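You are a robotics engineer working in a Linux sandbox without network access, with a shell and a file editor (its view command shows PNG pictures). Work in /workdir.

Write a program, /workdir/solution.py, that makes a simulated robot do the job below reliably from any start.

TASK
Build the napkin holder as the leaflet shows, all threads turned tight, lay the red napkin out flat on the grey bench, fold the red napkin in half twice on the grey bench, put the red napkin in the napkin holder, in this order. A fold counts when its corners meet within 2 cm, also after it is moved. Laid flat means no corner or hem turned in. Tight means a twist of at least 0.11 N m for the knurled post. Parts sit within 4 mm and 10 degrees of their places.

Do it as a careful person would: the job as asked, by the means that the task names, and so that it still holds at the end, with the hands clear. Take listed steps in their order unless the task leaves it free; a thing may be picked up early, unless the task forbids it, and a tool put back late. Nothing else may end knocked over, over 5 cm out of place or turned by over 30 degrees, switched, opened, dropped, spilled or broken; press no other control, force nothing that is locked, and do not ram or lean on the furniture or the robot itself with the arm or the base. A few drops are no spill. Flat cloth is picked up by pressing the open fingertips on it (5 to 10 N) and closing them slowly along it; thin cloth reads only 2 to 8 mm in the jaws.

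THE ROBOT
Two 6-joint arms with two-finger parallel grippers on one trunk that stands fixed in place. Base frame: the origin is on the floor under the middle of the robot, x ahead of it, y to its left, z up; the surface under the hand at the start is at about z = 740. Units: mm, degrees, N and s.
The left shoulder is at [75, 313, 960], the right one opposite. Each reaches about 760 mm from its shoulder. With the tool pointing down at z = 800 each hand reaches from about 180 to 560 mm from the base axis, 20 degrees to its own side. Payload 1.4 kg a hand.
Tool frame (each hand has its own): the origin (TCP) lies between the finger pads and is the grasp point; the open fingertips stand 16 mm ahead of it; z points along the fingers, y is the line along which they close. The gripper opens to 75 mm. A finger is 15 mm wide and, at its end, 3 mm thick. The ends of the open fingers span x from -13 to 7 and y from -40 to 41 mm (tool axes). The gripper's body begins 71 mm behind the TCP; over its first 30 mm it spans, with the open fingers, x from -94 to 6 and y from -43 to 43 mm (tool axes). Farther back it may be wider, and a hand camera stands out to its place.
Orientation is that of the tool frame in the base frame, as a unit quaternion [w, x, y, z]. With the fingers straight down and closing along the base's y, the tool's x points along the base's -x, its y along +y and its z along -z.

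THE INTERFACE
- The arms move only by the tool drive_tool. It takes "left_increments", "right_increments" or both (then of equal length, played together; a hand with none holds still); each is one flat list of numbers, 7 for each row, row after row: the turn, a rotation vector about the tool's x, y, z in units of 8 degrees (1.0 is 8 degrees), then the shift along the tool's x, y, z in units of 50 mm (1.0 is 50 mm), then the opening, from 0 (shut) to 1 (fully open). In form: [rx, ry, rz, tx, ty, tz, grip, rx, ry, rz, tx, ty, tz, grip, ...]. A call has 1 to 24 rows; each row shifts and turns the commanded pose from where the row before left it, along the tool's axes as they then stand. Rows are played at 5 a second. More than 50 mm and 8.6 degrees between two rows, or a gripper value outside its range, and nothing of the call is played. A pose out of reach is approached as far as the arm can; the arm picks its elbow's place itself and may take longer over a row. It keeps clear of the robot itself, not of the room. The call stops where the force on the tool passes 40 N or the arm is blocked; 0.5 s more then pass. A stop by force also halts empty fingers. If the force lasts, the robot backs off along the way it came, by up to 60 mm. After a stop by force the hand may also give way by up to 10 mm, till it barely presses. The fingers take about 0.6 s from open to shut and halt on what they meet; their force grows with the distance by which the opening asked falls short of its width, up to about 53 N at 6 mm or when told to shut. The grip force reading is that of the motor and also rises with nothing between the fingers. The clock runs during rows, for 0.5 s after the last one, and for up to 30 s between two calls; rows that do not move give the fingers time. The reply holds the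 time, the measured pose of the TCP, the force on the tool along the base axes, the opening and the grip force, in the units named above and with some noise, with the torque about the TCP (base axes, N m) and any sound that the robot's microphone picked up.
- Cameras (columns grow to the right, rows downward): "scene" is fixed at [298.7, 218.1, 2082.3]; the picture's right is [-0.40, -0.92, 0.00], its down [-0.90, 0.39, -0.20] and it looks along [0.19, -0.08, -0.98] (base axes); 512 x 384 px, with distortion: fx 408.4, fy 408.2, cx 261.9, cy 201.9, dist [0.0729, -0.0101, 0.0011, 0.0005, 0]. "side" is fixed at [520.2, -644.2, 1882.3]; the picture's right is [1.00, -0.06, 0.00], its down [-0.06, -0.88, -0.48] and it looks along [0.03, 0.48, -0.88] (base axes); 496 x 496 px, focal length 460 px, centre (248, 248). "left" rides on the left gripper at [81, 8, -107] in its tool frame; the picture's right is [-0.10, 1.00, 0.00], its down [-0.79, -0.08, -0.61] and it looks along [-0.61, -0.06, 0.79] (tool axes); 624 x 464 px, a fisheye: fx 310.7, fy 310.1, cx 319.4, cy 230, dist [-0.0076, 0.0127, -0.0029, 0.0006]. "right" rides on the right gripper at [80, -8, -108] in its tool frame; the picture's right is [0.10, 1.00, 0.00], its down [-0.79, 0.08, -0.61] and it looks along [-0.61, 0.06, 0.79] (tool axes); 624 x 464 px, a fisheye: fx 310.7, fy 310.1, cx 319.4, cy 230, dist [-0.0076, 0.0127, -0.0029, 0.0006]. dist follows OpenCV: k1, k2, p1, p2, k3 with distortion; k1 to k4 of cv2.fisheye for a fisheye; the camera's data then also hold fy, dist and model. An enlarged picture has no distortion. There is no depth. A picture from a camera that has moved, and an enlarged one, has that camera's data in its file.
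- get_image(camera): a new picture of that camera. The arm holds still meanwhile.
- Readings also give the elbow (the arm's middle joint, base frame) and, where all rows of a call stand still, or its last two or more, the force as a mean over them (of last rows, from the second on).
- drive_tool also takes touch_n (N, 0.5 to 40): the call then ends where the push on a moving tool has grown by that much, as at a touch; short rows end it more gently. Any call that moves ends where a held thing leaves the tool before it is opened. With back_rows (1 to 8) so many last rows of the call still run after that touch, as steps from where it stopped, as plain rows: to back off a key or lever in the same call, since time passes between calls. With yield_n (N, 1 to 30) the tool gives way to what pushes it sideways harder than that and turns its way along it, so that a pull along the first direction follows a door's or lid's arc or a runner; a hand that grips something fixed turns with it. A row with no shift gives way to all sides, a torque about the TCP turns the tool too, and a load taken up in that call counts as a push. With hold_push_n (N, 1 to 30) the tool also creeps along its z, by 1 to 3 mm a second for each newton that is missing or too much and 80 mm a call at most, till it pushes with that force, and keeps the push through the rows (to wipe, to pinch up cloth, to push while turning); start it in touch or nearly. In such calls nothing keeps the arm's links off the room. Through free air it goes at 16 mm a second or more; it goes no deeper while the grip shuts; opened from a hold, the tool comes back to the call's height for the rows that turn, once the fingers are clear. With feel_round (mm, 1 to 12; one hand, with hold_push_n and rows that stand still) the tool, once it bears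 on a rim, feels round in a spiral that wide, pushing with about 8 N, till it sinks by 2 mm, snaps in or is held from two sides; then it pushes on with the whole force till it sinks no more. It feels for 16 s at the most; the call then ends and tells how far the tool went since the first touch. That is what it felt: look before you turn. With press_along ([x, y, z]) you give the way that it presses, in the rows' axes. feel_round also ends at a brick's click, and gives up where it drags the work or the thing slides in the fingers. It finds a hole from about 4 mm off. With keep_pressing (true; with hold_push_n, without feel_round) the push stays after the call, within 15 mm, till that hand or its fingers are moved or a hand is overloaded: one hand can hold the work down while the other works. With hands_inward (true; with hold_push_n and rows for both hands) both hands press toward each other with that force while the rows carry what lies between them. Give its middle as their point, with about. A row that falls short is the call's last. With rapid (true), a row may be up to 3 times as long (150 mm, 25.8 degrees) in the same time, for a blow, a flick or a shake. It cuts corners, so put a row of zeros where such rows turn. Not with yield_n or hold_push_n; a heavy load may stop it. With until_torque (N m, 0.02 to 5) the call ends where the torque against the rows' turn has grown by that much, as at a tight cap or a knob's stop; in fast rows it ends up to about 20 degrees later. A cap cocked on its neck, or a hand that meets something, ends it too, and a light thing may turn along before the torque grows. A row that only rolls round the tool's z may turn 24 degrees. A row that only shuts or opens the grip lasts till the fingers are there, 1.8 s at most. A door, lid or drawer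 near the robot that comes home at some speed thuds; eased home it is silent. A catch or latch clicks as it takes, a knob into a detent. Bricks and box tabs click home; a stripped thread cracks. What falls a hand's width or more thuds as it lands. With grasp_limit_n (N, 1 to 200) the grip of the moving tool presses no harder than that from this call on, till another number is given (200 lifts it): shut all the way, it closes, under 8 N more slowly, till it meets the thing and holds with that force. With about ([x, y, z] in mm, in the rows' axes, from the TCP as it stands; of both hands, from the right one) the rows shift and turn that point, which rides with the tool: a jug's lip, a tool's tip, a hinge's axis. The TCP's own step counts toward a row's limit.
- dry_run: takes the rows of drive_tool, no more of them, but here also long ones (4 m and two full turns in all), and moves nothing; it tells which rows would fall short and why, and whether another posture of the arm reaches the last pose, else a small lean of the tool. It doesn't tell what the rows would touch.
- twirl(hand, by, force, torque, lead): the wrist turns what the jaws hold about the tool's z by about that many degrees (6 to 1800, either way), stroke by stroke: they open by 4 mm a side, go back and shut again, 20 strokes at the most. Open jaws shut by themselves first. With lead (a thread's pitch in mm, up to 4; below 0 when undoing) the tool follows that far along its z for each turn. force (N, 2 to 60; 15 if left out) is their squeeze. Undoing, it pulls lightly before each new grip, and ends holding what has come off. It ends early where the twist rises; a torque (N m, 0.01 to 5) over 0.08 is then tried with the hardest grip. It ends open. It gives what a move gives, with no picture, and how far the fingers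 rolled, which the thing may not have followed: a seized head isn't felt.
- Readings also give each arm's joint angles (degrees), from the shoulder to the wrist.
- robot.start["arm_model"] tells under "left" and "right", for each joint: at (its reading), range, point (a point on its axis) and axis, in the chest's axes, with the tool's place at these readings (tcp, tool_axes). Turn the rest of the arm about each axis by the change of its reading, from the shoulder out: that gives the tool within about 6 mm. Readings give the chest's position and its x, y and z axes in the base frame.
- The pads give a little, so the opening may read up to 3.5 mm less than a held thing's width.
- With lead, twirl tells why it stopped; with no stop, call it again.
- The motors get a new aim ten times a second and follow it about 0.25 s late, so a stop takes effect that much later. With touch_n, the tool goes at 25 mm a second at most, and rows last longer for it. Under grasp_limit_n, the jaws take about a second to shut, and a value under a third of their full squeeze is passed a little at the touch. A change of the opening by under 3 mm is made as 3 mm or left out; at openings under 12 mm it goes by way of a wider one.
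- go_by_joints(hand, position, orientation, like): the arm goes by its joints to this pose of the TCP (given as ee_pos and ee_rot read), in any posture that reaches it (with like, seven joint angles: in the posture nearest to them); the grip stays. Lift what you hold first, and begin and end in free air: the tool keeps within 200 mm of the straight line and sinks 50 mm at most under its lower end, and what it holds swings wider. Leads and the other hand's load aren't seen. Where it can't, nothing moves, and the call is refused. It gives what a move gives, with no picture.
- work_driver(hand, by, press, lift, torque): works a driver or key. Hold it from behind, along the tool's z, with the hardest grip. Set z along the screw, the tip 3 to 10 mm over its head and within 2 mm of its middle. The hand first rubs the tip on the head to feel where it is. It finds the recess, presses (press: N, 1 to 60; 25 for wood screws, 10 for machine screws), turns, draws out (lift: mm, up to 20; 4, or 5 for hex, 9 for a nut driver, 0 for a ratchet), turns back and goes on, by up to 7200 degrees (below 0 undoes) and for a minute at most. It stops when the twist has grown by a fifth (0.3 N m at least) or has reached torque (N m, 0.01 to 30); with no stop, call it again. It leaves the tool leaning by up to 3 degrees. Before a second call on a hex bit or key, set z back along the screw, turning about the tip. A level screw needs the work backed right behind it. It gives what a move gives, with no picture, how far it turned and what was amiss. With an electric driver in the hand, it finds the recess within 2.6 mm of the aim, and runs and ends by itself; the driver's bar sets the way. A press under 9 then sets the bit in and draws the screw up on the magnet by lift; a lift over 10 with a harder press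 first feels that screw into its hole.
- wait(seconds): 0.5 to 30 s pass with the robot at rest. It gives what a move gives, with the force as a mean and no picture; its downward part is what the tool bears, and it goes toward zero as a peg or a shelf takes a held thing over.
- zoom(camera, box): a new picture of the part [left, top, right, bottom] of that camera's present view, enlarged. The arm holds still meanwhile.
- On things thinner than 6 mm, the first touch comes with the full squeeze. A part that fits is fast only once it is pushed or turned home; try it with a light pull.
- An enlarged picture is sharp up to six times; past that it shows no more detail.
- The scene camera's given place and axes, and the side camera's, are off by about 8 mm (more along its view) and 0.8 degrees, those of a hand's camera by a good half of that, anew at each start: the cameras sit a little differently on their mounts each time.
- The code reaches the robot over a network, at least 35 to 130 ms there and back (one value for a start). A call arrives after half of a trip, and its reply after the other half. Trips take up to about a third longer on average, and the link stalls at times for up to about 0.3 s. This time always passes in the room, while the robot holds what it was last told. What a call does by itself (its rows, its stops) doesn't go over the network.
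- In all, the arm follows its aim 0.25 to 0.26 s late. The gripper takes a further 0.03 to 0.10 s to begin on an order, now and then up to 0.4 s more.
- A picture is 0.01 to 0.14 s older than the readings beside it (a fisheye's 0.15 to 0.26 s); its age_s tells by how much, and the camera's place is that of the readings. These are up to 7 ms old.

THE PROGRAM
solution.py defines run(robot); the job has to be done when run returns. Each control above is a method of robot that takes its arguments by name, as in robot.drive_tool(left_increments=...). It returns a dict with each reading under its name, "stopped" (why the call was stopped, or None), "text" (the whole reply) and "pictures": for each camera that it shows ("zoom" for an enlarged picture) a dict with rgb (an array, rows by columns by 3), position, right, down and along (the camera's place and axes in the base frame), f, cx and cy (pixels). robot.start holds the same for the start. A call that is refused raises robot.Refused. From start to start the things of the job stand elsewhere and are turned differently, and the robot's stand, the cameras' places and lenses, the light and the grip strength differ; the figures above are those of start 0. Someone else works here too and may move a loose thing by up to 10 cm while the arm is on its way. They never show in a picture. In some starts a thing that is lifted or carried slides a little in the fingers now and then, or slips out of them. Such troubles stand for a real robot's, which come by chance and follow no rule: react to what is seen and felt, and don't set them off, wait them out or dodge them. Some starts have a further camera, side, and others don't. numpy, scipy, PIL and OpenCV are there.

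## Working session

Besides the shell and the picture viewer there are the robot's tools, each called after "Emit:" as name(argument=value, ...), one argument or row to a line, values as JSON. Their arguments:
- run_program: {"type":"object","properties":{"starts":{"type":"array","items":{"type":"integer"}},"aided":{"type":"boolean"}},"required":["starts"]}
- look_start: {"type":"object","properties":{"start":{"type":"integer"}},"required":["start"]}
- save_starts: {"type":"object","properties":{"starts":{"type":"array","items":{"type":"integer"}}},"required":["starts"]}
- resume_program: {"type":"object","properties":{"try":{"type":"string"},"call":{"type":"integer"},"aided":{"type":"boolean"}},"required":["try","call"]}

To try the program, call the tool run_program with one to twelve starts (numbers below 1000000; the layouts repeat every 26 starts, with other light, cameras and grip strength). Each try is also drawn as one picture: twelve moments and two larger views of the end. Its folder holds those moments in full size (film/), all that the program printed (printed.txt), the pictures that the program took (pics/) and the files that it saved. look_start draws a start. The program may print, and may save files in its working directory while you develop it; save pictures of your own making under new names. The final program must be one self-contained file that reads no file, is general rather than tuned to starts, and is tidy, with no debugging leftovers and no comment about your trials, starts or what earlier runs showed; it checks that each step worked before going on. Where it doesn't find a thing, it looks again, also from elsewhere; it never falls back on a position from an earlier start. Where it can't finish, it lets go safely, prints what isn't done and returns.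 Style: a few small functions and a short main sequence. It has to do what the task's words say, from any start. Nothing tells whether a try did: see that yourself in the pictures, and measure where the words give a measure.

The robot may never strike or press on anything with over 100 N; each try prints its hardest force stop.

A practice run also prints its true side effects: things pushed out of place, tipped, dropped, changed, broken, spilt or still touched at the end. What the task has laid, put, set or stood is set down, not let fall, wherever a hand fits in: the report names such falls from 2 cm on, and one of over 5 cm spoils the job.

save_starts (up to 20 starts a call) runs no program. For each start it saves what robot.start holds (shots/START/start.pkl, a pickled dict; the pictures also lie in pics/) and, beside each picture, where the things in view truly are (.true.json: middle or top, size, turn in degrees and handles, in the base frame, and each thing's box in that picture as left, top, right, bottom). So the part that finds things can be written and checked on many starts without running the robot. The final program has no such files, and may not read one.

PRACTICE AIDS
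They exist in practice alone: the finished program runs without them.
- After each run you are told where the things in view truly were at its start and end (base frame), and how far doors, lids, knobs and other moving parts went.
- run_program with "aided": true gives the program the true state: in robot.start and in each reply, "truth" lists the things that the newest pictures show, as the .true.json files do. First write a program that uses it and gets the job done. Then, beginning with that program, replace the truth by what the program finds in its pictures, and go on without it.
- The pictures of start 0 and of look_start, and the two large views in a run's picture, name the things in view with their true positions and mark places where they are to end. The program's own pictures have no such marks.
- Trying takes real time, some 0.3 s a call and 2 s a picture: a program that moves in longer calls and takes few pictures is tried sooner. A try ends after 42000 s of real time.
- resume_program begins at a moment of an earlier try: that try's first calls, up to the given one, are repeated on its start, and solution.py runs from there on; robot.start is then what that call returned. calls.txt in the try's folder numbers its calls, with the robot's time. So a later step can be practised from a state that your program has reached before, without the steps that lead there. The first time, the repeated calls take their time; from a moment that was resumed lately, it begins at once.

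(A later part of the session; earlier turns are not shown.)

```bash
cd /workdir && cat tests/t8c.py tests/t8.py tests/cloth_common.py dev/devtail.py
```

```text
def state(room, frame, fresh=True):
    if fresh: room.rig.robot.get_image(camera='scene')
    tc = tcs(room); p = carry(inv(frame), tc)
    return f'{pair_gaps(tc)[1]:3d} {pair_gaps(tc)[-1]:3d} x' + ' '.join('%4.0f' % v for v in p[:, 0]) + ' y' + ' '.join('%4.0f' % v for v in p[:, 1]) + ' z' + ' '.join('%3.0f' % v for v in p[:, 2])
def watch_hang(d): pass
def watch_down(d): pass
def watch_pinch(rig, name): pass
def top(room, d, name):
    z = room.rig.zoom(room.rig.overview(), carry(d.end, box((-110, 200), (-220, 220), (0,)))); z.end = d.end; z.grey = room.grey; z.tc = tcs(room); z.hands = [h.pose for h in room.rig.hands]; keep(z, tag[0] + name)
    say(' ', name, state(room, d.end, False), [carry(inv(d.end), carry(h.pose, FINGERTIPS)).round().tolist() for h in room.rig.hands])
LAP_PULL = Pull([(-105, 372, 0), (-105, 345, 0)], [(23, 300, 0), (130, 208, 0), (180, 130, 0)],
                [(115, 142, 0), (65, 122, 0), (28, 87, -5), (5, 50, -14), (-7, 24, -20), (-4, 10, -20), (0, 4, -20)], 30)
LOWER_HEM = -25.0
def lengthwise(cloth, frame):
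    """The wave of the stripes that run along a frame's x, just inside the hem at its origin."""
    steps = np.arange(-175, 175)
    points = strip(at(frame)[:2], frame[:2, 1], steps, np.arange(8, 60, 4)[:, None] * frame[:2, 0])
    seen = cloth.read(cloth.plan.seen, points).min(1) > 0.9
    return stripe_wave(cloth.read(cloth.red, points)[seen], steps[seen])
def lower_half(room, frame):
    """Where the lower half's hem lies: the frame, turned and shifted onto it, and the stripes there."""
    xs, ys = np.arange(-120.0, 90), np.arange(-165.0, 166, 5)
    view = room.rig.zoom(room.rig.overview(), carry(frame, box(xs[[0, -1]], (-190, 190), (0,))))
    cloth = Cloth(bench_plan(room, view, CLOTH_Z, 1.0), room.grey)
    red = cloth.read(cloth.red, strip(at(frame)[:2], frame[:2, 0], xs, ys[:, None] * frame[:2, 1])) > 0.3
    hem, ok = xs[red.argmax(0)], red.any(0)
    lines = [np.polyfit(ys[[i, j]], hem[[i, j]], 1) for i in range(0, len(ys), 3) for j in range(i + 15, len(ys), 3) if ok[i] and ok[j]]
    near = max((ok & (np.abs(np.polyval(line, ys) - hem) < 3) for line in lines), key=np.sum)
    slope, x = np.polyfit(ys[near], hem[near], 1)
    say('  hem', round(x, 1), round(slope * 187, 1), near.sum(), len(ys))
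    frame = frame @ shift(x) @ turn(Z, -np.degrees(slope))
    return frame, lengthwise(cloth, frame)
class Lap(Drape):
    def play(self, cloth):
        self.stripes = lengthwise(cloth, self.start @ shift(-HEM_INSET)); super().play(cloth)
    def through(self, first, last, step):
        if last != -2: return super().through(first, last, step)
        hem, stripes = lower_half(self.room, self.end)
        end = hem @ shift(-LOWER_HEM, wave_shift(stripes / self.stripes))
        self.stops[first:] = end @ inv(self.end) @ self.stops[first:]; self.end = end
        say('  swing', state(self.room, self.end, False), round(wave_shift(stripes / self.stripes), 1))
        super().through(first, -4, 25)
        super().through(-4, -2, 8); top(self.room, self, 'down')
    def leave(self):
        steps = ((3, 1, 10), (7, 3, 20), (12, 6, 30), (16, 12, 30), (22, 25, 30), (25, 55, 42))
        self.room.rig.drive({hand: [(moved(path[0], self.end[:3, :3] @ (back, 0, rise)), opening) for back, rise, opening in steps] for hand, path in self.paths(-3).items()})
def plan_lap(room, cloth):
    inward, yaw = cloth.side(X[:2])[0], heading(room.bench[:, 0])
    tips = sorted((tip for tip in cloth.tips if tip.true > 0.2), key=lambda tip: tip.place @ inward)[:2]
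    end = free_place(room, (NAPKIN / 2 + 60, NAPKIN), yaw, (440, 10)) @ shift(-LOWER_HEM - NAPKIN / 4)
    return Lap(room, [tip_pinches(cloth, tip._replace(true=1), inward, True) for tip in tips], inward, end, LAP_PULL, NAPKIN + 5).plan()
def go(room, c, d, name):
    tag[0] = name; require(d.grips, 'no grips ' + name); mark(c, d); say(name, state(room, d.start, False), round(d.cost))
    d.play(c); c = look(room, name); say(' laid', state(room, d.end, False)); c.view.end = d.end; keep(c.view, name); return c
def chain(room, c, k='', scoops=2):
    d = plan_lap(room, c); c = go(room, c, d, 'f1' + k)
    if pair_gaps(c.tc)[1] > 30 or not scoops: return c
    s, opened = plan_turn(room, c, -d.end[:2, 0]); s.play(c); c = look(room, 't' + k)
    d = plan_second_fold(room, middle_pinches(c, opened, (10, 14))); c = go(room, c, d, 'f2' + k)
    for j in range(scoops):
        if pair_gaps(c.tc)[-1] > 30: return c
        opened = d.end[:2, 1] * next(g[0] for g in d.grips.values() if g[1].brim)
        d = fold_drape(room, crease_pinches(c, d.end[:2, 0], opened), Scoop); c = go(room, c, d, f's{j}{k}')
    return c
@guard
def run(robot):
    src = f'090_start{start_no()}'
    room, _ = restore(robot, src, {3: 73, 2: 71, 0: 116, 5: 70, 9: 162, 24: 116}[start_no()]); relink(room); rig = room.rig
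    for h in rig.hands: h.squeeze = 0
    chain(room, look(room, 'flat'), '', 0)
def loose_blocks(room):
    """dev: unassembled parts as obstacles, from the truth"""
    out = []
    for t in room.rig.robot.truth:
        if 'centre' in t and t['name'] in ('wire rail', 'name plate', 'knurled post'):
            half = {'wire rail': (5, 85, 72), 'name plate': (40, 5, 50), 'knurled post': (22, 22, 30)}[t['name']]
            out.append(Block(flat_pose(*(np.array(t['centre']) + room.off)[:2], t['yaw']), half))
    return out
def unbuilt(robot):
    room = surveyed(robot); park(room, *room.rig.hands); find_clutter(room); room.heap = []
    room.clutter += loose_blocks(room)
    return room
_zoom = Rig.zoom
def _zoom2(s, *a, **k):
    s.last_zoom = _zoom(s, *a, **k); return s.last_zoom
Rig.zoom = _zoom2
def look(room, name):
    c = find_napkin(room); z = room.rig.last_zoom
    z.truth = things(room.rig, 'red napkin'); z.grey = room.grey; z.off = room.off; keep(z, name); c.view = z; c.name = name
    c.open = z.truth[0]['lies_open'] if z.truth else -1; c.tc = np.array(z.truth[0]['own_corners']) + room.off if z.truth else np.zeros((4, 3))
    checkpoint(room, name); clock(room, f'{name} open {c.open} share {c.share:.2f}')
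    return c
def mark(c, d):
    p = [g[1].place for g in d.grips.values()]; c.view.marks = [(p[0], p[-1])] + [(g[1].place - 19 * g[1].closing, g[1].place + 19 * g[1].closing) for g in d.grips.values()]; keep(c.view, c.name)
    print('   plan', round(d.cost), [(h.name, at(t[0])[:2].round().tolist(), round(heading(t[0][:3, 0])), [round(float(np.degrees(np.arccos(np.clip(-p[2, 2], -1, 1))))) for p in t[[0, 6, -1]]]) for h, t in {h: d.tools(h, *g, d.span)[0] for h, g in d.grips.items()}.items()], at(d.end).round())
def gaps(tc): return [round(float(norm(tc[a] - tc[b]))) for a, b in itertools.combinations(range(4), 2)]
def relink(room):
    for p in room.parts: p.kind = {'post': POST, 'rail': RAIL}.get(p.kind.name, PLATE); p.balls = p.kind.balls
tag = ['']
def snap(room, name, cams):
    for cam in cams:
        if cam == 'side' and cam not in room.rig.robot.start['pictures'] and not getattr(room, 'side', True): continue
        try: v = room.rig.picture(cam) if cam == 'side' else getattr(room.rig, cam).picture()
        except Exception: continue
        v.truth = things(room.rig, 'red napkin'); v.off = room.off; v.hands = [(h.pose, h.width) for h in room.rig.hands]; keep(v, f'{tag[0]}_{name}_{cam}')
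def offs(d, tc):
    """corners in the frame of the drape's end, rounded"""
    return carry(inv(d.end), tc).round().astype(int).tolist() if len(tc) else None
def tcs(room):
    t = things(room.rig, 'red napkin'); return np.array(t[0]['own_corners']) + room.off if t else np.zeros((0, 3))
def watch_hang(d):
    if tag[0][:1] in 'fs': snap(d.room, 'hang', ['side']); print('   hang', offs(d, tcs(d.room)))
def watch_down(d):
    if tag[0][:1] in 'fs': snap(d.room, 'down', ['side']); print('   down', offs(d, tcs(d.room)))
def pair_gaps(tc): return sorted(gaps(tc))
def folds(room, c, story):
    room.mishaps = 0; tag[0] = 'f1'
    d = plan_fold(room, c); mark(c, d); d.play(c)
    c = look(room, 'f1'); story.append(f'f1 {pair_gaps(c.tc)[:2]} {c.rectangle()[1].round()}'); print('   laid', offs(d, c.tc))
    return fold2(room, c, story)
def fold2(room, c, story):
    s = plan_turn(room, c); s.play(c)
    c = look(room, 't'); story.append(f't {pair_gaps(c.tc)[:2]}'); tag[0] = 'f2'
    d = plan_fold(room, c, s.opened); mark(c, d); d.width -= 4; d.play(c)
    c = look(room, 'f2'); story.append(f'f2 {pair_gaps(c.tc)[-1]} {c.rectangle()[1].round()}'); print('   laid', offs(d, c.tc))
    return c
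def stow_test(room, c, story, k, opened, into=None):
    tag[0] = f's{k}'; held = unit(c.tc.mean(0)[:2] - c.centre) * (1 if opened else -1)
    d = plan_stow(room, c, held, flat_pose(390, 0, 0, CLOTH_Z) if into is None else into); mark(c, d); d.play(c)
    c = look(room, f's{k}'); story.append(f'{"O" if opened else "C"} {pair_gaps(c.tc)[-1]} {c.rectangle()[1].round()}'); print('   laid', offs(d, c.tc))
    return c
def run_no(): return int(_os.getcwd().split('/')[-1].split('_')[0])


import pickle as _pk, time as _tm
np.set_printoptions(precision=1, suppress=True, linewidth=170)
class _Log:
    """dev wrapper: records every call"""
    def __init__(s, robot):
        s._r = robot; s.start = robot.start; s.Refused = robot.Refused; s.n = 0; s.last = robot.start; s.truth = robot.start.get('truth', [])
        s.f = open('calls.pkl', 'wb'); _pk.dump(('start', {}, robot.start), s.f); s.t0 = _tm.time()
    def __getattr__(s, name):
        def call(**k):
            r = getattr(s._r, name)(**k); s.n += 1; s.last = r
            if 'truth' in r: s.truth = r['truth']
            _pk.dump((name, k, r), s.f); s.f.flush()
            if r.get('stopped'): print('   [%d stopped] %s' % (s.n, r['stopped'][:150]))
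            for key in r:
                if 'sound' in key or 'heard' in key: print('   [%d %s] %s' % (s.n, key, r[key]))
            return r
        return call
def things(rig, name):
    return [t for t in rig.robot.truth if t['name'] == name]
class _P(_pk.Pickler):
    def persistent_id(s, o):
        if isinstance(o, _Log): return 'robot'
        if isinstance(o, type) and globals().get(o.__name__) is o: return 'G:' + o.__name__
    def reducer_override(s, o):
        if globals().get(type(o).__name__) is type(o) and not isinstance(o, (_Log, tuple)):
            d = dict(o.__dict__)
            if isinstance(o, View): d['tones'] = {}
            return (object.__new__, (type(o),), d)
        return NotImplemented
def checkpoint(room, name, extra=None):
    n = room.rig.robot.n
    with open(f'ck_{n}.pkl', 'wb') as f: _P(f).dump((room, extra, n))
    print(f'[checkpoint {name}: call {n}]')
def restore(robot, run, n):
    class U(_pk.Unpickler):
        def persistent_load(s, i): return robot if i == 'robot' else globals()[i[2:]]
    room, extra, robot.n = U(open(f'/workdir/runs/{run}/ck_{n}.pkl', 'rb')).load()
    return room, extra
def keep(view, name):
    cv2.imwrite(name + '.png', view.rgb[..., ::-1])
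    d = {k: v for k, v in view.__dict__.items() if k not in ('tones', 'hand')}; d['hand'] = view.hand.name if view.hand else None
    _pk.dump(d, open(name + '.pk', 'wb'))
import os as _os
def start_no(): return int(_os.getcwd().split('start')[-1].split('_')[0])
def surveyed(robot):
    """dev: survey with cache per start number"""
    path = f'/workdir/cache/{start_no()}.pkl'
    room = Room(robot); rig = room.rig
    if _os.path.exists(path):
        d = _pk.load(open(path, 'rb'))
        room.bench, room.holder, room.board, rig.scene_pose = d['room']
        for h in rig.hands: h.offsets, h.base, h.mount = d[h.name]
        for h in rig.hands: h.follow(h.arc(rest_pose(h)) + [rest_pose(h)])
    else:
        survey(room)
        _pk.dump({'room': (room.bench, room.holder, room.board, rig.scene_pose), **{h.name: (h.offsets, h.base, h.mount) for h in rig.hands}}, open(path, 'wb'))
    robot.get_image(camera='scene')
    t = [t for t in robot.truth if t['name'] == 'napkin holder' and 'centre' in t]
    b = [t for t in robot.truth if t['name'] == 'rail board']
    room.off = np.zeros(3)
    if t: room.off[:2] = (at(room.holder) - t[0]['centre'])[:2] if not b else ((at(room.holder) - t[0]['centre'] + at(room.board) - b[0]['centre']) / 2)[:2]
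    return room
def true_corners(room):
    room.rig.robot.get_image(camera='scene')
    n = things(room.rig, 'red napkin')[0]
    return np.array(n['own_corners']) + room.off, n['lies_open']
def see(room, name=None, low=(180, -330), high=(760, 400)):
    rig = room.rig; v = rig.overview()
    if not hasattr(room, 'grey'):
        P = Plan(v, 740, (0, -900), (1000, 600), 10.0); room.grey = np.median(P.logs[P.seen & within(P.points, room.bench, BENCH_SIZE / 2)], 0)
    z = rig.zoom(v, box((low[0], high[0]), (low[1], high[1]), (740,)))
    z.truth = [t for t in rig.robot.truth if t['name'] == 'red napkin']; z.grey = room.grey; z.off = room.off
    if name: keep(z, name)
    return Cloth(room, z)
def clock(room, what):
    print(f'{what}: sim {room.rig.reply["time"]:.0f} real {_tm.time() - room.rig.robot.t0:.0f} call {room.rig.robot.n}')
import traceback as _tb, builtins as _bi
_logf = open('log.txt', 'w')
def print(*a, **k):
    _bi.print(*a, file=_logf, flush=True)
def say(*a):
    print(*a); _bi.print(*a)
def guard(f):
    def run(robot):
        try: f(_Log(robot))
        except Exception as e:
            print(_tb.format_exc()); say('EXC', repr(e)[:150], [f'{x.name}:{x.lineno}' for x in _tb.extract_tb(e.__traceback__)[-4:]])
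    return run
_tn = [0]
def trace(sights, name):
    sights = sights if isinstance(sights, list) else [sights]
    for v in {id(s.view): s.view for s in sights}.values():
        im = v.rgb.copy()
        for s in sights:
            if s.view is not v: continue
            for u in v.pixels(s.contour(4.0)[0]): cv2.circle(im, tuple(int(a * 16) for a in u), 14, (255, 0, 255), -1, cv2.LINE_AA, 4)
            if len(s.rays):
                for u, o in zip(v.pixels(s.rays), np.abs(s.misses()) < 2.5 * s.noise): cv2.circle(im, tuple(int(a * 16) for a in u), 14, (0, 255, 0) if o else (255, 0, 0), -1, cv2.LINE_AA, 4)
        cv2.putText(im, f'{_tn[0]} {name}', (4, v.size[1] - 8), 0, 0.7, (255, 255, 0), 2)
        cv2.imwrite(f't{_tn[0]:03d}.jpg', im[..., ::-1]); print(f'   t{_tn[0]} {name}'); _tn[0] += 1
def truth_of(room, part):
    name = {'post': 'knurled post', 'rail': 'wire rail'}.get(part.kind.name, part.kind.name)
    c = [t for t in things(room.rig, name) if 'centre' in t]
    if not c: return 'no truth'
    t = min(c, key=lambda t: norm(t['centre'] - part.middle))
    return f"err {part.middle - t['centre'] - getattr(room, 'off', 0)} tilt {np.degrees(np.arccos(part.pose[2, 2])):.0f}/{t['tilt']}"
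def truth_at(room, part, seat):
    name = {'post': 'knurled post', 'rail': 'wire rail'}.get(part.kind.name, part.kind.name)
    c = [t for t in things(room.rig, name) if 'centre' in t]; H = [t for t in things(room.rig, 'napkin holder') if 'centre' in t]
    if not c or not H: return 'no truth'
    t = min(c, key=lambda t: norm(t['centre'] - part.middle)); H = flat_pose(*H[0]['centre'][:2], H[0]['yaw'])
    S = min(H @ part.seat @ part.kind.turns, key=lambda s: apart(s, seat)[1])
    return f"E {carry(inv(seat), part.middle) - carry(inv(S), t['centre'])} tilt {np.degrees(np.arccos((inv(seat) @ part.pose)[2, 2])):.0f}/{t['tilt']}"
```

```bash
cd /workdir && cat src/g_cloth.py src/c_plan.py
```

```text
# ---------------------------------------------------------------- seeing the napkin

NAPKIN, DIAGONAL, CLOTH_Z = 375.0, 530.0, BENCH_Z + 2
STRIPES, FIRST_STRIPE = 50.0, 38.5  # from stripe to stripe, and about how far the first is from a hem
Tip = collections.namedtuple("Tip", "place ways angle true")  # a kink of the outline; `true` is near 1 at a flat corner of the napkin


def redness(logs):
    """High on the napkin, low on its stripes, and about nil on grey and on wood."""
    return logs @ np.float32([1.0, -1.7, 0.7])


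def square_to(way):
    return np.array([-way[1], way[0]])


def strip(start, way, steps, aside):
    """Points at steps along a way, each in a row that reaches aside."""
    return start + steps[:, None, None] * way + aside


def stripe_wave(reds, steps):
    """The stripes of a strip as a complex wave, whose angle tells where they lie."""
    profile = reds.mean(1)
    return (profile.mean() - profile) @ np.exp(2j * np.pi * steps / STRIPES)


def wave_shift(wave):
    return np.angle(wave) * STRIPES / (2 * np.pi)


class Cloth:
    """The napkin as it lies in a plan of the bench."""

    def __init__(self, plan, grey):
        self.plan, cell = plan, plan.cell
        red = redness(plan.logs - grey)
        self.red = red = (red - np.median(red[plan.seen & (red < 0.2)])) * plan.seen
        strong = cv2.morphologyEx(np.uint8(red > 0.35), cv2.MORPH_OPEN, disc(3 / cell))
        mask = cv2.morphologyEx(strong, cv2.MORPH_CLOSE, disc(16 / cell)) | cv2.dilate(strong, disc(16 / cell)) & (red > 0.08)
        mask = np.uint8(cv2.GaussianBlur(np.float32(mask), (0, 0), 2 / cell) > 0.7)
        contour = max(cv2.findContours(mask, cv2.RETR_EXTERNAL, cv2.CHAIN_APPROX_NONE)[0], key=cv2.contourArea, default=None)
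        require(contour is not None and cv2.contourArea(contour) * cell ** 2 > 8000, "the napkin is not in sight")
        self.mask = cv2.drawContours(np.zeros_like(mask), [contour], 0, 1, -1)
        self.depth = cv2.distanceTransform(self.mask, cv2.DIST_L2, 5) * cell
        self.share = self.mask.sum() * (cell / NAPKIN) ** 2
        self.centre = plan.place(np.argwhere(self.mask).mean(0))
        line = ndimage.gaussian_filter1d(plan.place(contour[:, 0, ::-1]), 1.5, axis=0, mode="wrap")
        gone = np.r_[0, np.cumsum(norm(np.diff(line, axis=0)))]
        self.outline = np.stack([np.interp(np.arange(0, gone[-1]), gone, c) for c in line.T], -1)
        slope = sum(part * cv2.Sobel(cv2.GaussianBlur(red, (0, 0), 1.5 / cell), -1, *order) for part, order in ((1, (0, 1)), (1j, (1, 0))))
        self.weave = slope ** 4 / (np.abs(slope) ** 2 + 1e-6) * (self.depth > 5)

    def read(self, image, points):
        cells = self.plan.cells(points)[..., ::-1]
        return sample(np.float32(image), cells.reshape(len(cells), -1, 2)).reshape(cells.shape[:-1])

    def squareness(self, where, way):
        """From -1 to 1, how well the stripes in a part of the plan run along and across a direction."""
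        weave = self.weave[where]
        return (weave.sum() / complex(*unit(way)) ** 4).real / (np.abs(weave).sum() + 1e-3)

    def tips(self, arm=26):
        ahead, behind = (unit(np.roll(self.outline, s, 0) - self.outline) for s in (-arm, arm))
        angles = np.degrees(np.arccos(np.clip((ahead * behind).sum(1), -1, 1)))
        angles[self.read(self.mask, self.outline + 8 * unit(ahead + behind)) < 0.5] = 180
        return [self.tip(i, angles[i]) for i in np.flatnonzero((angles == ndimage.minimum_filter1d(angles, arm, mode="wrap")) & (angles < 155))]

    def tip(self, index, angle):
        sides = [np.take(self.outline, index + s * np.arange(8, 52), 0, mode="wrap") for s in (1, -1)]
        ways = np.array([unit(side[22:].mean(0) - side[:22].mean(0)) for side in sides])
        bent = max(np.ptp(side @ square_to(way)) for side, way in zip(sides, ways))
        place = sides[0].mean(0) + ways[0] * np.linalg.lstsq(np.c_[ways[0], -ways[1]], sides[1].mean(0) - sides[0].mean(0), rcond=None)[0][0]
        stripes = self.squareness(norm(self.plan.points[..., :2] - place) < 70, turn(Z, 45)[:2, :2] @ ways.sum(0))
        steps = np.arange(12, 12 + STRIPES)
        tucks = [wave_shift(stripe_wave(self.read(self.red, strip(place, way, steps, steps[::4, None] * other)), steps - FIRST_STRIPE)) for way, other in (ways, ways[::-1])]
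        flaws = np.array([abs(ways[0] @ ways[1]) / 0.35, bent / 7, norm(place - self.outline[index]) / 12, (1 - stripes) / 0.7, *np.divide(tucks, 9)])
        return Tip(place if flaws[2] < 0.7 else self.outline[index], ways, angle, float(np.exp(-(flaws ** 4).sum())))

    def rectangle(self):
        """The pose of the smallest rectangle round the napkin, with y along its longer sides, and its size."""
        middle, size, angle = cv2.minAreaRect(np.float32(self.outline))
        return flat_pose(*middle, angle + 90 * (size[0] > size[1])), np.sort(size)

    def side(self, way):
        """The rectangle's axis that is nearest to a direction, its middle, and its half size along that axis."""
        frame, size = self.rectangle()
        axis = np.abs(way @ frame[:2, :2]).argmax()
        return frame[:2, axis] * np.sign(frame[:2, axis] @ way), at(frame)[:2], size[axis] / 2

    def edge(self, near, outward):
        """Where a line through a point near the outline leaves the napkin."""
        line = near + np.arange(25, -60, -0.5)[:, None] * outward
        return line[np.argmax(self.read(self.mask, line) > 0.5)]

    def margin(self, near, outward):
        """The wave of the top layer's stripes, counted from the outline inward. It moves on by as much as a lower layer sticks out."""
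        steps = np.arange(22, 22 + 2 * STRIPES)
        return stripe_wave(self.read(self.red, strip(self.edge(near, outward), -outward, steps, np.arange(-15, 16, 3)[:, None] * square_to(outward))), steps)


def find_napkin(room):
    """Look at the napkin from above, with the hands out of the way."""
    park(room, *room.rig.hands)
    wide = room.rig.overview()
    outline = Cloth(bench_plan(room, wide, CLOTH_Z, 2.0), room.grey).outline
    low, high = outline.min(0) - 30, outline.max(0) + 30
    near = room.rig.zoom(wide, box(*zip(low, high), (CLOTH_Z,)))
    return Cloth(Plan(near, CLOTH_Z, low, high, 1.0), room.grey)


def lies_still(room, cloth):
    """Whether no red shows from above beside the place where the napkin lay."""
    plan = bench_plan(room, room.rig.overview(), CLOTH_Z, 3.0)
    red = plan.points[cv2.erode(np.uint8((redness(plan.logs - room.grey) > 0.5) & plan.seen), disc(1)) > 0][:, :2]
    return sum(cv2.pointPolygonTest(np.float32(cloth.outline[::4]), tuple(point), True) < -10 for point in red) * plan.cell ** 2 < 1000


def seen_shift(hand, cloth, place, guess, reach=18):
    """How far the hand's own camera finds the cloth round a place from where the plan has it."""
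    view = hand.picture()
    plan = Plan(view, CLOTH_Z, place + guess[:2] - 64, place + guess[:2] + 64, 1.0)
    valid = plan.seen & ~shaded(plan, view, place_balls(hand.pose, hand_balls(hand.width)[:-8]))
    points = np.dstack(np.mgrid[:128 + 2 * reach, :128 + 2 * reach]) + plan.low - reach - guess[:2]
    scores = cv2.matchTemplate(cloth.read(cloth.red, points), cv2.GaussianBlur(redness(plan.logs), (0, 0), 1.5), cv2.TM_CCOEFF_NORMED, mask=np.uint8(valid))
    best = np.unravel_index(np.nan_to_num(scores).argmax(), scores.shape)
    print("   seen", hand.name, reach - np.array(best), scores[best], valid.mean())
    return guess + np.r_[reach - np.array(best), 0.0] * (scores[best] > 0.75)


def off_middle(hand, cloth, pinch, drawn):
    """By the stripes in the hand's picture, how far along its closing way the jaws stand from the cloth's point that is to be pinched.
    The cloth has been drawn in from each side by about `drawn`."""
    view, tip, steps = hand.picture(), carry(hand.pose, FINGERTIPS)[:2], 27 + hand.width / 2 + np.arange(STRIPES)
    aside = np.arange(0, 16, 2)[:, None] * square_to(pinch.closing) * np.sign(square_to(pinch.closing) @ (cloth.centre - pinch.place))
    pulls = []
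    for way in (pinch.closing, -pinch.closing):
        pixels = view.project(np.pad(strip(tip, way, steps, aside), [(0, 0), (0, 0), (0, 1)], constant_values=CLOTH_Z))
        seen = stripe_wave(redness(np.log(sample(view.rgb, pixels) + 20.0)), steps)
        planned = stripe_wave(cloth.read(cloth.red, strip(pinch.place, way, steps + drawn, aside)), steps)
        pulls.append(wave_shift(planned / seen))
    return (pulls[0] - pulls[1]) / 2


# ---------------------------------------------------------------- the room, and ways through it

TRUNK = [Block(shift(0, 0, 822), (148, 420, 22), 21), Block(shift(0, 0, 1000), (0, 0, 600), 45)]
TRUNK += [Block(shift(60, y, 900), (0, 0, 80), 68) for y in (-300, 300)]


class Room:
    """What is known of the bench and the things on it."""

    def __init__(self, robot):
        self.rig = Rig(robot)
        self.bench = self.holder = self.board = None
        self.parts, self.heap, self.clutter = [], [], []
        self.mishaps, self.chance = 0, np.random.default_rng(0)

    def whims(self, shape):
        """Random additions to the scores of plans, so that after mishaps other plans get their turn."""
        return self.chance.normal(0, min(self.mishaps, 4), shape)

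    def fixtures(self):
        """The bench, and walls that may stand beside and behind it."""
        x, y = BENCH_SIZE / 2
        return [Block(self.bench @ shift(z=-200), (x, y, 200)), Block(self.bench @ shift(y=y + 215), (2000, 200, 2000)),
                Block(self.bench @ shift(x=x + 200), (200, 2000, 2000))]

    def obstacles(self, without=()):
        blocks = self.fixtures() + self.heap + self.clutter
        if self.holder is not None:
            blocks += [Block(self.holder, (HOLDER_HALF, HOLDER_HALF, HOLDER_TOP)), Block(self.board, (*BOARD_HALF, BOARD_TOP))]
            blocks += [capsule(*carry(self.board, [(x, y, 5), (x, y, 24)]), 8) for x in (-35, 35) for y in (-22, 140)]
            blocks += [capsule(*carry(self.holder, [(x, y, 5), (x, y, SOCKET_TOP - 6)]), 7)
                       for x in (-SOCKET_X, SOCKET_X) for y in (-SOCKET_Y, SOCKET_Y)]
            blocks += [Block(self.holder @ shift(y=SLOT_Y), (39, 6, SLOT_TOP)), Block(self.board @ shift(y=-128), (24, 7, 22))]
            blocks += [Block(self.holder @ shift(x, STUD_Y), (0, 0, STUD_TOP - 3), 3) for x in (-STUD_X, STUD_X)]
            blocks += [Block(self.board @ shift(x, -75), (0, 0, 16), 3) for x in (-41, 41)]
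        for part in self.parts:
            if part not in without and part.pose is not None:
                blocks += part.blocks()
        return blocks

    def clearance(self, hand, tools, width=None, without=(), other=None, load=True):
        """For each tool pose, the least distance from the hand and its load to anything else."""
        tools = np.asarray(tools).reshape(-1, 4, 4)
        balls = hand_balls(hand.opening if width is None else width)
        if hand.part is not None and load:
            balls = np.r_[balls, place_balls(hand.grasp, hand.part.balls)]
        points, least = place_balls(tools, balls)[..., :3], trunk_gap(hand, tools, balls)
        for block in self.obstacles([*without, hand.part]):
            near = norm(tools[:, :3, 3] - block.centre) < block.reach + 340
            if near.any():
                least[near] = np.minimum(least[near], (block.distance(points[near]) - balls[:, 3]).min(1))
        partner = self.rig.other(hand)
        if other is not False:
            theirs = arm_balls(partner, partner.aim if other is None else other) + [0, 0, 0, 20]
            theirs = theirs[theirs[:, 3] > 29]
            least = np.minimum(least, (norm(points[:, balls[:, 3] > 9, None] - theirs[:, :3])
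                                       - balls[balls[:, 3] > 9, 3:] - theirs[:, 3]).min((1, 2)))
        return least


def place_balls(poses, balls):
    """Balls carried by one or many poses."""
    centres = balls[:, :3] @ np.swapaxes(poses[..., :3, :3], -1, -2) + poses[..., None, :3, 3]
    return np.concatenate([centres, np.broadcast_to(balls[:, 3:], (*centres.shape[:-1], 1))], -1)


def trunk_gap(hand, tools, balls):
    """The room left to the robot's own trunk, which it keeps clear of by its motors' readings."""
    points = place_balls(hand.motors(tools), balls)[..., :3]
    return np.min([block.distance(points) - balls[:, 3] for block in TRUNK], (0, -1))


def ball_gap(a, b):
    """The least distance from one or many sets of balls to another."""
    return (norm(a[..., None, :3] - b[:, :3]) - a[..., None, 3] - b[:, 3]).min((-1, -2))


def arm_balls(hand, tool, width=None):
    upper, fore, wrist, _ = arm_frames(hand.side, hand.joints(tool))
    links = np.r_[np.linspace(at(upper), at(fore), 5), np.linspace(at(fore), at(wrist), 5)]
    return np.r_[place_balls(tool, hand_balls(hand.opening if width is None else width)), np.c_[links, np.full(10, 64.0)]]


def route(room, hand, goal, margin):
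    """A free way through the air to the goal, as poses."""
    start = hand.aim
    ends = room.clearance(hand, [start, goal])
    best, best_gap = None, -np.inf
    aside, inward, chance = hand.side * 110 * Y + 40 * Z, 60 * Z - 180 * X, room.chance
    ways = [(0, 0, 0), (50 * Z, 50 * Z, 0), (0, 90 * Z, 0), (90 * Z, 0, 0), (110 * Z, 110 * Z, 0), (0, aside, 0), (aside, 0, 0), (aside, aside, 0),
            (-80 * start[:3, 2], 0, 0), (0, -80 * goal[:3, 2], 0), (-80 * start[:3, 2], -80 * goal[:3, 2], 0), (60 * Z, 60 * Z, 1), (0, 0, 1)]
    ways += [(inward, 0, 0), (0, inward, 0), (inward, 0, 1), (0, inward, 1)]
    ways += [(chance.normal(aside / 3, 60) * (i % 3 != 0), chance.normal(aside / 3, 60) * (i % 3 != 1), i % 2) for i in range(90)]
    for leave, arrive, by_home in ways:
        stops = [moved(start, leave), *[rest_pose(hand)] * by_home, moved(goal, arrive)]
        if np.any(hand.slack(stops) < np.minimum(0.5, hand.slack([start, *[start] * by_home, goal]) - 0.1)):
            continue
        path = hand.line(stops[0]) if np.any(leave) else []
        for a, b in zip(stops, stops[1:]):
            path += hand.arc(b, a)
        path += hand.line(goal, start=stops[-1]) if np.any(arrive) else []
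        dense = [blend(a, b, share) for a, b in zip([start] + path, path) for share in (0.5, 1.0)]
        gone = np.array([[apart(p, end)[0] for end in (start, goal)] for p in dense])
        wanted = np.minimum(margin, (ends - 2 + 0.15 * gone).min(1))
        gap = (room.clearance(hand, dense) - wanted).min()
        if gap > best_gap:
            best, best_gap = path, gap
        if gap >= 0:
            break
    if best_gap < 4 - margin:
        raise Mishap(f"no free way for the {hand.name} hand to {at(goal).round()}")
    return best


def travel(room, hand, goal, opening=None):
    """Move a hand through the air; where it is held up, it tries a wider way."""
    if np.any(np.array(apart(hand.aim, hand.pose)) > (30, 10)):
        hand.command = hand.read.copy()
    for margin in (12, 30, 50):
        path = route(room, hand, goal, margin)
        hand.follow(path + path[-1:], opening)
        if np.all(np.array(apart(hand.pose, goal)) < np.array((9, 2.2)) * (1 if margin == 12 else 1.6)):
            return
        hand.command = hand.read.copy()
    raise Mishap(f"the {hand.name} hand is blocked")


def rest_pose(hand):
    return shift(290, 340 * hand.side, 960) @ DOWN


def park_pose(room, hand):
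    """A pose far to the hand's own side, clear of the walls."""
    for y, yaw in ((470, 30), (470, 0), (445, 0), (420, 0), (395, 0), (370, 0)):
        tool = shift(200, y * hand.side, 980) @ turn(Z, yaw * hand.side) @ DOWN
        balls = place_balls(tool, hand_balls(JAW_SPAN))
        if min((wall.distance(balls[:, :3]) - balls[:, 3]).min() for wall in room.fixtures()) > 20:
            break
    return tool


def park(room, *hands):
    """Move hands out of the scene camera's way."""
    for hand in hands:
        if apart(hand.aim, park_pose(room, hand))[0] > 15:
            travel(room, hand, park_pose(room, hand))


def attitudes(tilts=(0, 15, 30, 45), step=15):
    """Tool orientations that lean from straight down by the given angles."""
    leans = [np.eye(4)] * (0 in tilts) + [turn(turn(Z, a)[:3, 0], t) for t in tilts if t for a in range(0, 360, 30)]
    return np.array([lean @ turn(Z, yaw) @ DOWN for lean in leans for yaw in range(0, 360, step)])


ATTITUDES = attitudes((0, 15, 30, 45, 60, 75))


def lookouts(room, hand, point, distances, lowest=850.0, gaze=(-0.3, 0, 1)):
    """Free, reachable tool poses whose camera has the point in the open part of its picture."""
    tools = np.concatenate([ATTITUDES] * len(distances))
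    sight = np.repeat(distances, len(ATTITUDES))[:, None] * unit(gaze) + at(hand.mount)
    tools[:, :3, 3] = point - np.einsum("nij,nj->ni", tools[:, :3, :3], sight)
    tools = tools[(hand.slack(tools) > 5) & (tools[:, 2, 3] > lowest)]
    return tools[room.clearance(hand, tools, JAW_SPAN if hand.part is None else None) > 25] if len(tools) else tools


def gaze_of(hand, tools, point):
    return unit(point - (tools @ hand.mount)[..., :3, 3])


def look_at(room, hand, point, distance, along=-Z, lowest=850.0):
    """Move a hand's camera so that it sees the point along about the given direction."""
    for stretch in (1.0, 1.3, 1.7, 2.3):
        tools = lookouts(room, hand, point, [distance * stretch], lowest)
        if len(tools):
            effort = np.abs(hand.joints(tools) - hand.joints(hand.aim)).sum(1)
            travel(room, hand, tools[np.argmax(gaze_of(hand, tools, point) @ unit(along) - effort / 1500)])
            return hand.picture()
    raise Mishap(f"the {hand.name} hand cannot look at {point.round()}")
```

```bash
cd /workdir && cat src/b_robot.py && sed -n 1,205p src/d_survey.py
```

```text
# ---------------------------------------------------------------- moving the arms

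JAW_SPAN = 75.0
JOINT_STIFFNESS = np.array([1.2, 1.2, 1.2, 0.3, 0.2, 0.2])  # N m per degree
FLEX = 0.35  # mm per N by which the arm bends beyond its motors


class Hand:
    """One arm. Poses are true ones: the motors' readings corrected by `offsets` and `base`."""

    def __init__(self, rig, name, side):
        self.rig, self.name, self.side = rig, name, side
        self.offsets, self.base = np.zeros(6), np.zeros(3)
        self.update(rig.robot.start)
        self.command = self.read.copy()
        self.opening = self.width
        self.mount = inv(self.read) @ View(rig.robot.start["pictures"][name]).pose
        self.part = self.grip = self.grasp = None

    def update(self, reply):
        w, x, y, z = reply[self.name + "_ee_rot"]
        self.read = pose(reply[self.name + "_ee_pos"], Rotation.from_quat([x, y, z, w]).as_matrix())
        self.width, self.squeeze = reply[self.name + "_grip_width"], reply[self.name + "_grasp_force"]
        self.force = np.array(reply.get(self.name + "_mean force", reply[self.name + "_wrist_force"]))

    def true(self, read):
        q = inverse(self.side, read)
        return moved(forward(self.side, q + self.offsets) @ inv(forward(self.side, q)) @ read, self.base)

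    def motors(self, tool):
        """What the motors read at one or many true poses."""
        q = self.joints(tool)
        return forward(self.side, q) @ inv(forward(self.side, q + self.offsets)) @ moved(tool, -self.base)

    def joints(self, tools):
        """Motor angles for one or many true poses."""
        tools = np.array(tools)
        tools[..., :3, 3] -= self.base
        return inverse(self.side, tools) - self.offsets

    def slack(self, tools):
        return joint_slack(self.joints(tools))

    @property
    def pose(self):
        return self.true(self.read)

    @property
    def aim(self):
        return self.true(self.command)

    def line(self, goal, step=45.0, start=None):
        """Poses along the straight way to the goal."""
        start = self.aim if start is None else start
        length, angle = apart(start, goal)
        count = int(max(1, np.ceil(length / step), np.ceil(angle / 7.5)))
        return [blend(start, goal, (i + 1) / count) for i in range(count)]

    def arc(self, goal, start=None):
        """Poses along the way on which all joints turn evenly."""
        start = self.aim if start is None else start
        q0, q1 = self.joints(start), self.joints(goal)
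        count = max(2, int(np.abs(q1 - q0).max() / 7))
        while True:
            path = [moved(forward(self.side, q + self.offsets), self.base) for q in np.linspace(q0, q1, count + 1)]
            steps = np.array([apart(a, b) for a, b in zip(path, path[1:])]).max(0) / [45, 7.5]
            if steps.max() <= 1:
                return path[1:]
            count = max(count + 1, int(count * steps.max()))

    def rows(self, path):
        """Turn (pose, opening) pairs into increments, and advance the commanded pose."""
        out = []
        for goal, opening in path:
            if self.slack(goal) < -8:
                raise Mishap(f"the {self.name} hand cannot reach {at(goal).round()}")
            command = self.motors(goal)
            step = untwist(inv(self.command) @ command)
            out += [*(step[3:] / 8), *(step[:3] / 50), np.clip(opening / JAW_SPAN, 0, 1)]
            self.command, self.opening = command, opening
        return [float(v) for v in out]

    def follow(self, poses, opening=None, **options):
        opening = self.opening if opening is None else opening
        return self.rig.drive({self: [(p, opening) for p in poses]}, **options)

    def go(self, goal, step=45.0, opening=None, **options):
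        return self.follow(self.line(goal, step), opening, **options)

    def nudge(self, by, step=45.0, **options):
        return self.go(moved(self.aim, by), step, **options)

    def jaws(self, opening, **options):
        """Set the opening and give the fingers time."""
        self.follow([self.aim] * 2, opening, **options)
        return self.width

    def settle(self, goal, within=1.0, tries=5):
        return self.rig.settle({self: goal}, within, tries)

    def corrected(self, goal, gain=0.8, most=18.0):
        """The aim that should bring the soft joints from where they rest to the goal."""
        q = self.joints(self.aim) + gain * (self.joints(goal) - self.joints(self.pose))
        aim = moved(forward(self.side, q + self.offsets), self.base) if joint_slack(q) > 0 else goal
        return aim if apart(aim, goal)[0] < most else goal

    def pushing(self, tool, force, point=(0, 0, 0)):
        """The aim that makes the soft joints bear on something at this pose with a force at a point of the tool."""
        q = self.joints(tool) + self.offsets
        ways = [carry(forward(self.side, q + 0.01 * e) - forward(self.side, q), point) for e in np.eye(6)]
        torques = np.array(ways) @ force / np.radians(0.01) / 1000
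        return moved(forward(self.side, q + torques / JOINT_STIFFNESS), self.base)

    def picture(self):
        return self.mounted(self.rig.picture(self.name))

    def mounted(self, view):
        view.hand, view.tool, view.width = self, self.pose, self.width
        view.pose = view.tool @ self.mount
        return view


class Rig:
    """The robot with both hands and its cameras."""

    def __init__(self, robot):
        self.robot = robot
        self.left, self.right = Hand(self, "left", 1), Hand(self, "right", -1)
        self.hands = (self.left, self.right)
        self.scene_pose = View(robot.start["pictures"]["scene"]).pose
        self.heard = ""

    def other(self, hand):
        return self.left if hand is self.right else self.right

    def update(self, reply):
        for hand in self.hands:
            hand.update(reply)
            if hand.part is not None:
                hand.part.pose = hand.pose @ hand.grasp
        self.reply = reply
        self.heard += reply.get("heard") or ""
        return reply

    def drive(self, paths, **options):
        """Play (pose, opening) pairs for one or both hands; returns why they were cut short, if they were."""
        count = max(len(path) for path in paths.values())
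        paths = {hand: [(hand.aim, None)] + path + path[-1:] * (count - len(path)) for hand, path in paths.items()}
        longest = np.array([47.0, 8.1]) * (3 if options.get("rapid") else 1)
        cuts = np.max([[np.ceil(apart(a, b) / longest + 1e-6).max() for (a, _), (b, _) in zip(path, path[1:])] for path in paths.values()], 0)
        paths = {hand: [(blend(a, b, (i + 1) / n), opening) for (a, _), (b, opening), n in zip(path, path[1:], cuts) for i in range(int(n))]
                 for hand, path in paths.items()}
        for first in range(0, int(cuts.sum()), 24):
            rows = {hand.name + "_increments": hand.rows(path[first:first + 24]) for hand, path in paths.items()}
            reply = self.update(self.robot.drive_tool(**rows, **options))
            if reply["stopped"] or "hand out of reach" in reply["text"]:
                for hand in paths:
                    hand.command = hand.read.copy()
                return reply["stopped"] or "out of reach"
        return None

    def settle(self, goals, within=1.0, tries=5):
        """Correct the aims till the hands rest at their goals."""
        for _ in range(tries):
            off = {hand: goal for hand, goal in goals.items()
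                   if np.any(np.array(apart(hand.pose, goal)) > [within, 0.5 * within])}
            if not off:
                break
            self.drive({hand: [(p, hand.opening) for p in hand.line(hand.corrected(goal))] for hand, goal in off.items()})

    def picture(self, camera):
        return View(self.robot.get_image(camera=camera)["pictures"][camera])

    def overview(self):
        view = self.picture("scene")
        view.pose = self.scene_pose
        return view

    def zoom(self, view, points, least=80):
        """An enlarged picture of the part of a view that holds the points."""
        pixels = np.clip(view.project(points), 0, view.size)
        half = np.maximum(np.ptp(pixels, axis=0) / 2 + 6, least / 2 * view.size / view.size.max())
        half = np.minimum(half, view.size / 2)
        middle = np.clip((pixels.min(0) + pixels.max(0)) / 2, half, view.size - half)
        corners = [int(round(v)) for v in np.r_[middle - half, middle + half]]
        camera = view.hand.name if view.hand else "scene"
        near = View(self.robot.zoom(camera=camera, box=corners)["pictures"]["zoom"])
        near.pose, near.hand, near.tool, near.width = view.pose, view.hand, view.tool, view.width
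        return near


# ---------------------------------------------------------------- finding the bench and boards, and calibrating

WIDE_SEARCH, NEAR_SEARCH, FINE_SEARCH = (50, 35, 25, 18, 12, 8, 5, 3, 2), (16, 11, 8, 5, 3, 2), (6, 4, 3, 2)


class Plan:
    """A picture redrawn as seen from straight above, for one height."""

    def __init__(self, view, z, low, high, cell):
        self.low, self.cell = np.array(low[:2], float), cell
        self.points = np.dstack(np.meshgrid(np.arange(low[0], high[0], cell), np.arange(low[1], high[1], cell), [z], indexing="ij"))
        pixels = view.project(self.points)
        self.seen = view.inside(pixels)
        self.rgb = sample(view.rgb, pixels)
        self.logs = np.log(cv2.GaussianBlur(self.rgb.astype(np.float32), (0, 0), 0.8) + 20)

    def cells(self, points):
        return (np.asarray(points)[..., :2] - self.low) / self.cell

    def place(self, cells):
        return self.low + np.asarray(cells) * self.cell


def best_rectangle(plan, score, half, band, yaws):
    """The flat pose of the rectangle that has the highest scores just inside and the lowest just outside."""
    span = int((norm(half) + band) / plan.cell) + 1
    grid = np.dstack(np.mgrid[-span:span + 1, -span:span + 1]) * plan.cell
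    best = (-np.inf, None)
    for yaw in yaws:
        over = (np.abs(grid @ turn(Z, yaw)[:2, :2]) - half).max(-1)
        kernel = np.float32(-np.sign(over) * (np.abs(over) < band))
        match = cv2.filter2D(np.float32(score * plan.seen), -1, kernel, borderType=cv2.BORDER_CONSTANT)
        cell = np.unravel_index(match.argmax(), match.shape)
        if match[cell] > best[0]:
            best = (match[cell], flat_pose(*plan.place(cell), yaw))
    return best[1]


def within(points, centre, half):
    return (np.abs(carry(inv(centre), points)[..., :2]) < half).all(-1)


def find_bench(view):
    """The bench is a cooler grey than the walls and the floor."""
    plan = Plan(view, BENCH_Z, (-300, -1400), (1400, 1000), 10.0)
    light, warmth = plan.logs.mean(-1), plan.logs[..., 0] - plan.logs[..., 2]
    plain = plan.seen & (light > np.median(light[plan.seen]) - 0.45) & (np.abs(warmth - np.median(warmth[plan.seen])) < 0.2)
    around = ndimage.uniform_filter(warmth * plain, 21) / np.maximum(ndimage.uniform_filter(1.0 * plain, 21), 1e-3)
    return best_rectangle(plan, np.clip(around - warmth, -0.03, 0.03) * plain, BENCH_SIZE / 2, 50, range(-60, 61, 3))


def bench_colours(plan, bench):
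    """Redness, yellowness and lightness, relative to the bench's grey."""
    logs = plan.logs - np.median(plan.logs[plan.seen & within(plan.points, bench, BENCH_SIZE / 2)], axis=0)
    return logs[..., 0] - logs[..., 1], logs[..., 1] - logs[..., 2], logs.mean(-1)


def own_hand(view, camera):
    """The looking hand, as a screen that hides things."""
    return [(camera[:1], gripper(view.width))] if view.hand else []


def oriented(view, guess, turns, mark, look, before):
    """Of the turns of a board that look alike, the one nearest to how it stood, or with its mark where the picture has it."""
    options = [guess @ turn(Z, a) for a in turns]
    if before is not None:
        return min(options, key=lambda option: apart(option, before)[1])
    scores = [np.sort(sample(tone(view, look), view.project(carry(t, mark))[None])[0])[-len(mark) // 3:].mean() for t in options]
    return options[int(np.argmax(scores))]


SLOT_MARK = box(np.linspace(-30, 30, 7), (SLOT_Y - 3, SLOT_Y, SLOT_Y + 3), (SLOT_TOP - 2,))
STAND_MARK = box(np.linspace(-30, 30, 7), (-132, -128, -124), (25, 35, 45))


def sight_boards(room):
    """For the holder and the parts board, how well the scene camera shows it, and its pose."""
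    view = room.rig.overview()
    plan = Plan(view, BENCH_Z + 8, (-200, -1100), (1000, 900), 5.0)
    red, yellow, _ = bench_colours(plan, room.bench)
    wood = (yellow > 0.2) & (red > 0.05) & (red < 1.3 * yellow) & within(plan.points, room.bench, BENCH_SIZE / 2)
    holder = best_rectangle(plan, wood, np.full(2, HOLDER_HALF), 40, range(0, 90, 2))
    board = best_rectangle(plan, wood & ~within(plan.points, holder, HOLDER_HALF + 20), BOARD_HALF, 40, range(0, 180, 2))
    found = []
    for guess, shape, *marks in ((holder, HOLDER, (0, 90, 180, 270), SLOT_MARK, "dark", room.holder),
                                 (board, BOARD, (0, 180), STAND_MARK, "teal", room.board)):
        near = room.rig.zoom(view, carry(guess, shape[0].points * 1.2))
        place = Unknown(oriented(near, guess, *marks), (8, 8, 0), (0, 0, 3))
        camera = Unknown(near.pose, (0, 0, 15), 0)
        sight = Sight(near, [camera], [place], shape)
        found.append((fit([sight], [place, camera], WIDE_SEARCH[3:]), place.value))
        trace(sight, f"{found[-1][0]:.2f}")
    return found


def find_boards(room):
    """The poses of the holder and the parts board; the arms are moved where they hide them."""
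    found = []
    for inward in (False, True):
        for hand in room.rig.hands:
            travel(room, hand, shift(240, 130 * hand.side, 990) @ turn(Z, -25 * hand.side) @ DOWN if inward else park_pose(room, hand))
        found.append(sight_boards(room))
        shares, places = zip(*(max(options, key=lambda option: option[0]) for options in zip(*found)))
        if min(shares) > 0.85:
            break
    return places


def calibrate_mount(hand, views):
    """Find how the camera sits on the hand from the fingers' outlines."""
    mount = Unknown(hand.mount, 4.0, 0.3)
    if fit([Sight(v, [mount], [], gripper(v.width, "dark")) for v in views], [mount], WIDE_SEARCH[1:]) < 0.5:
        raise Failed(f"the {hand.name} camera does not show the fingers")
    hand.mount = mount.value


class Calibration:
    """Joint offsets of both arms, the scene camera's pose and the boards' places, from sightings of the boards."""

    def __init__(self, room):
        self.room, self.sightings = room, []
        self.guesses = (room.holder, room.board, room.rig.scene_pose)
        self.x = np.zeros(30)
        self.spread = np.r_[[0.7, 0.9, 0.9, 4, 3, 3, 18, 14, 8] * 2, [25, 25, 3] * 2, [6, 6, 9, 0.6, 0.6, 0.6]]

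    def add(self, view, name, reaches=WIDE_SEARCH):
        hand, shape = view.hand, {"holder": HOLDER, "board": BOARD}[name]
        camera = Unknown(view.tool if hand else view.pose, 15 if hand else 25, 4 if hand else 1.5)
        chain = [camera, hand.mount] if hand else [camera]
        sight = Sight(view, chain, [getattr(self.room, name)], shape, own_hand(view, chain))
        share = fit([sight], [camera], reaches)
        trace(sight, f"{name} {share:.2f}")
        if share < (0.8 if hand else 0.6):
            return False
        slop = np.diag(np.square([0.8] * 3 + [0.15] * 3 if hand else [0.3] * 3 + [0.02] * 3))
        self.sightings.append((hand, hand and inverse(hand.side, hand.read), name, inv(getattr(self.room, name)) @ camera.value,
                               np.linalg.inv(np.linalg.cholesky(camera.covariance + slop))))
        self.solve()
        return True

    def add_scene(self):
        rig = self.room.rig
        for name in ("holder", "board"):
            self.add(rig.zoom(rig.overview(), carry(getattr(self.room, name), box((-170, 170), (-170, 170), (0,)))), name, WIDE_SEARCH[2:])

    def unpack(self, x):
        x = x * self.spread
        arms = {hand: (x[9 * i:9 * i + 6], x[9 * i + 6:9 * i + 9]) for i, hand in enumerate(self.room.rig.hands)}
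        boards = {name: self.guesses[i] @ flat_pose(*x[18 + 3 * i:21 + 3 * i], z=0) for i, name in enumerate(("holder", "board"))}
        return arms, boards, self.guesses[2] @ twist(x[24:])

    def errors(self, x):
        arms, boards, scene = self.unpack(x)
        out = [x]
        for hand, joints, name, seen, weight in self.sightings:
            camera = moved(forward(hand.side, joints + arms[hand][0]), arms[hand][1]) if hand else scene
            error = weight @ untwist(inv(boards[name] @ seen) @ camera)
            out.append(error / (1 + error @ error / 25) ** 0.25)
        return np.concatenate(out)

    def solve(self):
        self.x = least_squares(self.errors, self.x, method="lm", xtol=1e-3, ftol=1e-3).x
        arms, boards, self.room.rig.scene_pose = self.unpack(self.x)
        self.room.holder, self.room.board = boards["holder"], boards["board"]
        for hand, (offsets, base) in arms.items():
            hand.offsets, hand.base = offsets, base


def varied_lookouts(room, hand, point, distances, count):
    """Poses that see the point from above, with joint angles as unlike each other as can be."""
    tools = lookouts(room, hand, point, distances, 880)
    steep = -gaze_of(hand, tools, point)[:, 2] if len(tools) else np.zeros(0)
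    tools = tools[steep > min(0.75, steep.max(initial=0) - 0.1)]
    joints, chosen = hand.joints(tools) * [2, 1, 1, 1, 1, 0.5], []
    gaps = np.full(len(tools), np.inf)
    while len(chosen) < min(count, len(tools)):
        chosen.append(int(gaps.argmax()) if chosen else int(norm(joints - joints.mean(0)).argmin()))
        gaps = np.minimum(gaps, norm(joints - joints[chosen[-1]]))
    return tools[sorted(chosen, key=lambda i: joints[i, 5])]


def survey(room):
    """Find the bench, the holder and the parts board, and calibrate arms and cameras on them."""
    rig = room.rig
    room.bench = find_bench(View(rig.robot.start["pictures"]["scene"]))
    room.holder, room.board = find_boards(room)
    calibration = Calibration(room)
    for hand, own, far in ((rig.right, "holder", "board"), (rig.left, "board", "holder")):
        views = [look_at(room, hand, at(getattr(room, own)), 380, lowest=900)]
        for opening in (40, JAW_SPAN):
            hand.jaws(opening)
            views.append(hand.picture())
        calibrate_mount(hand, views)
        good = 0
        for name, distances, count in ((own, (300, 400), 6), (far, (450, 560), 2)):
            for tool in varied_lookouts(room, hand, at(getattr(room, name)), distances, count):
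                with contextlib.suppress(Failed):
                    travel(room, hand, tool)
                good += calibration.add(hand.picture(), name, WIDE_SEARCH if good < 3 else NEAR_SEARCH)
        if good < 3:
            raise Failed(f"the {hand.name} camera does not show the boards")
        park(room, hand)
    calibration.add_scene()
```

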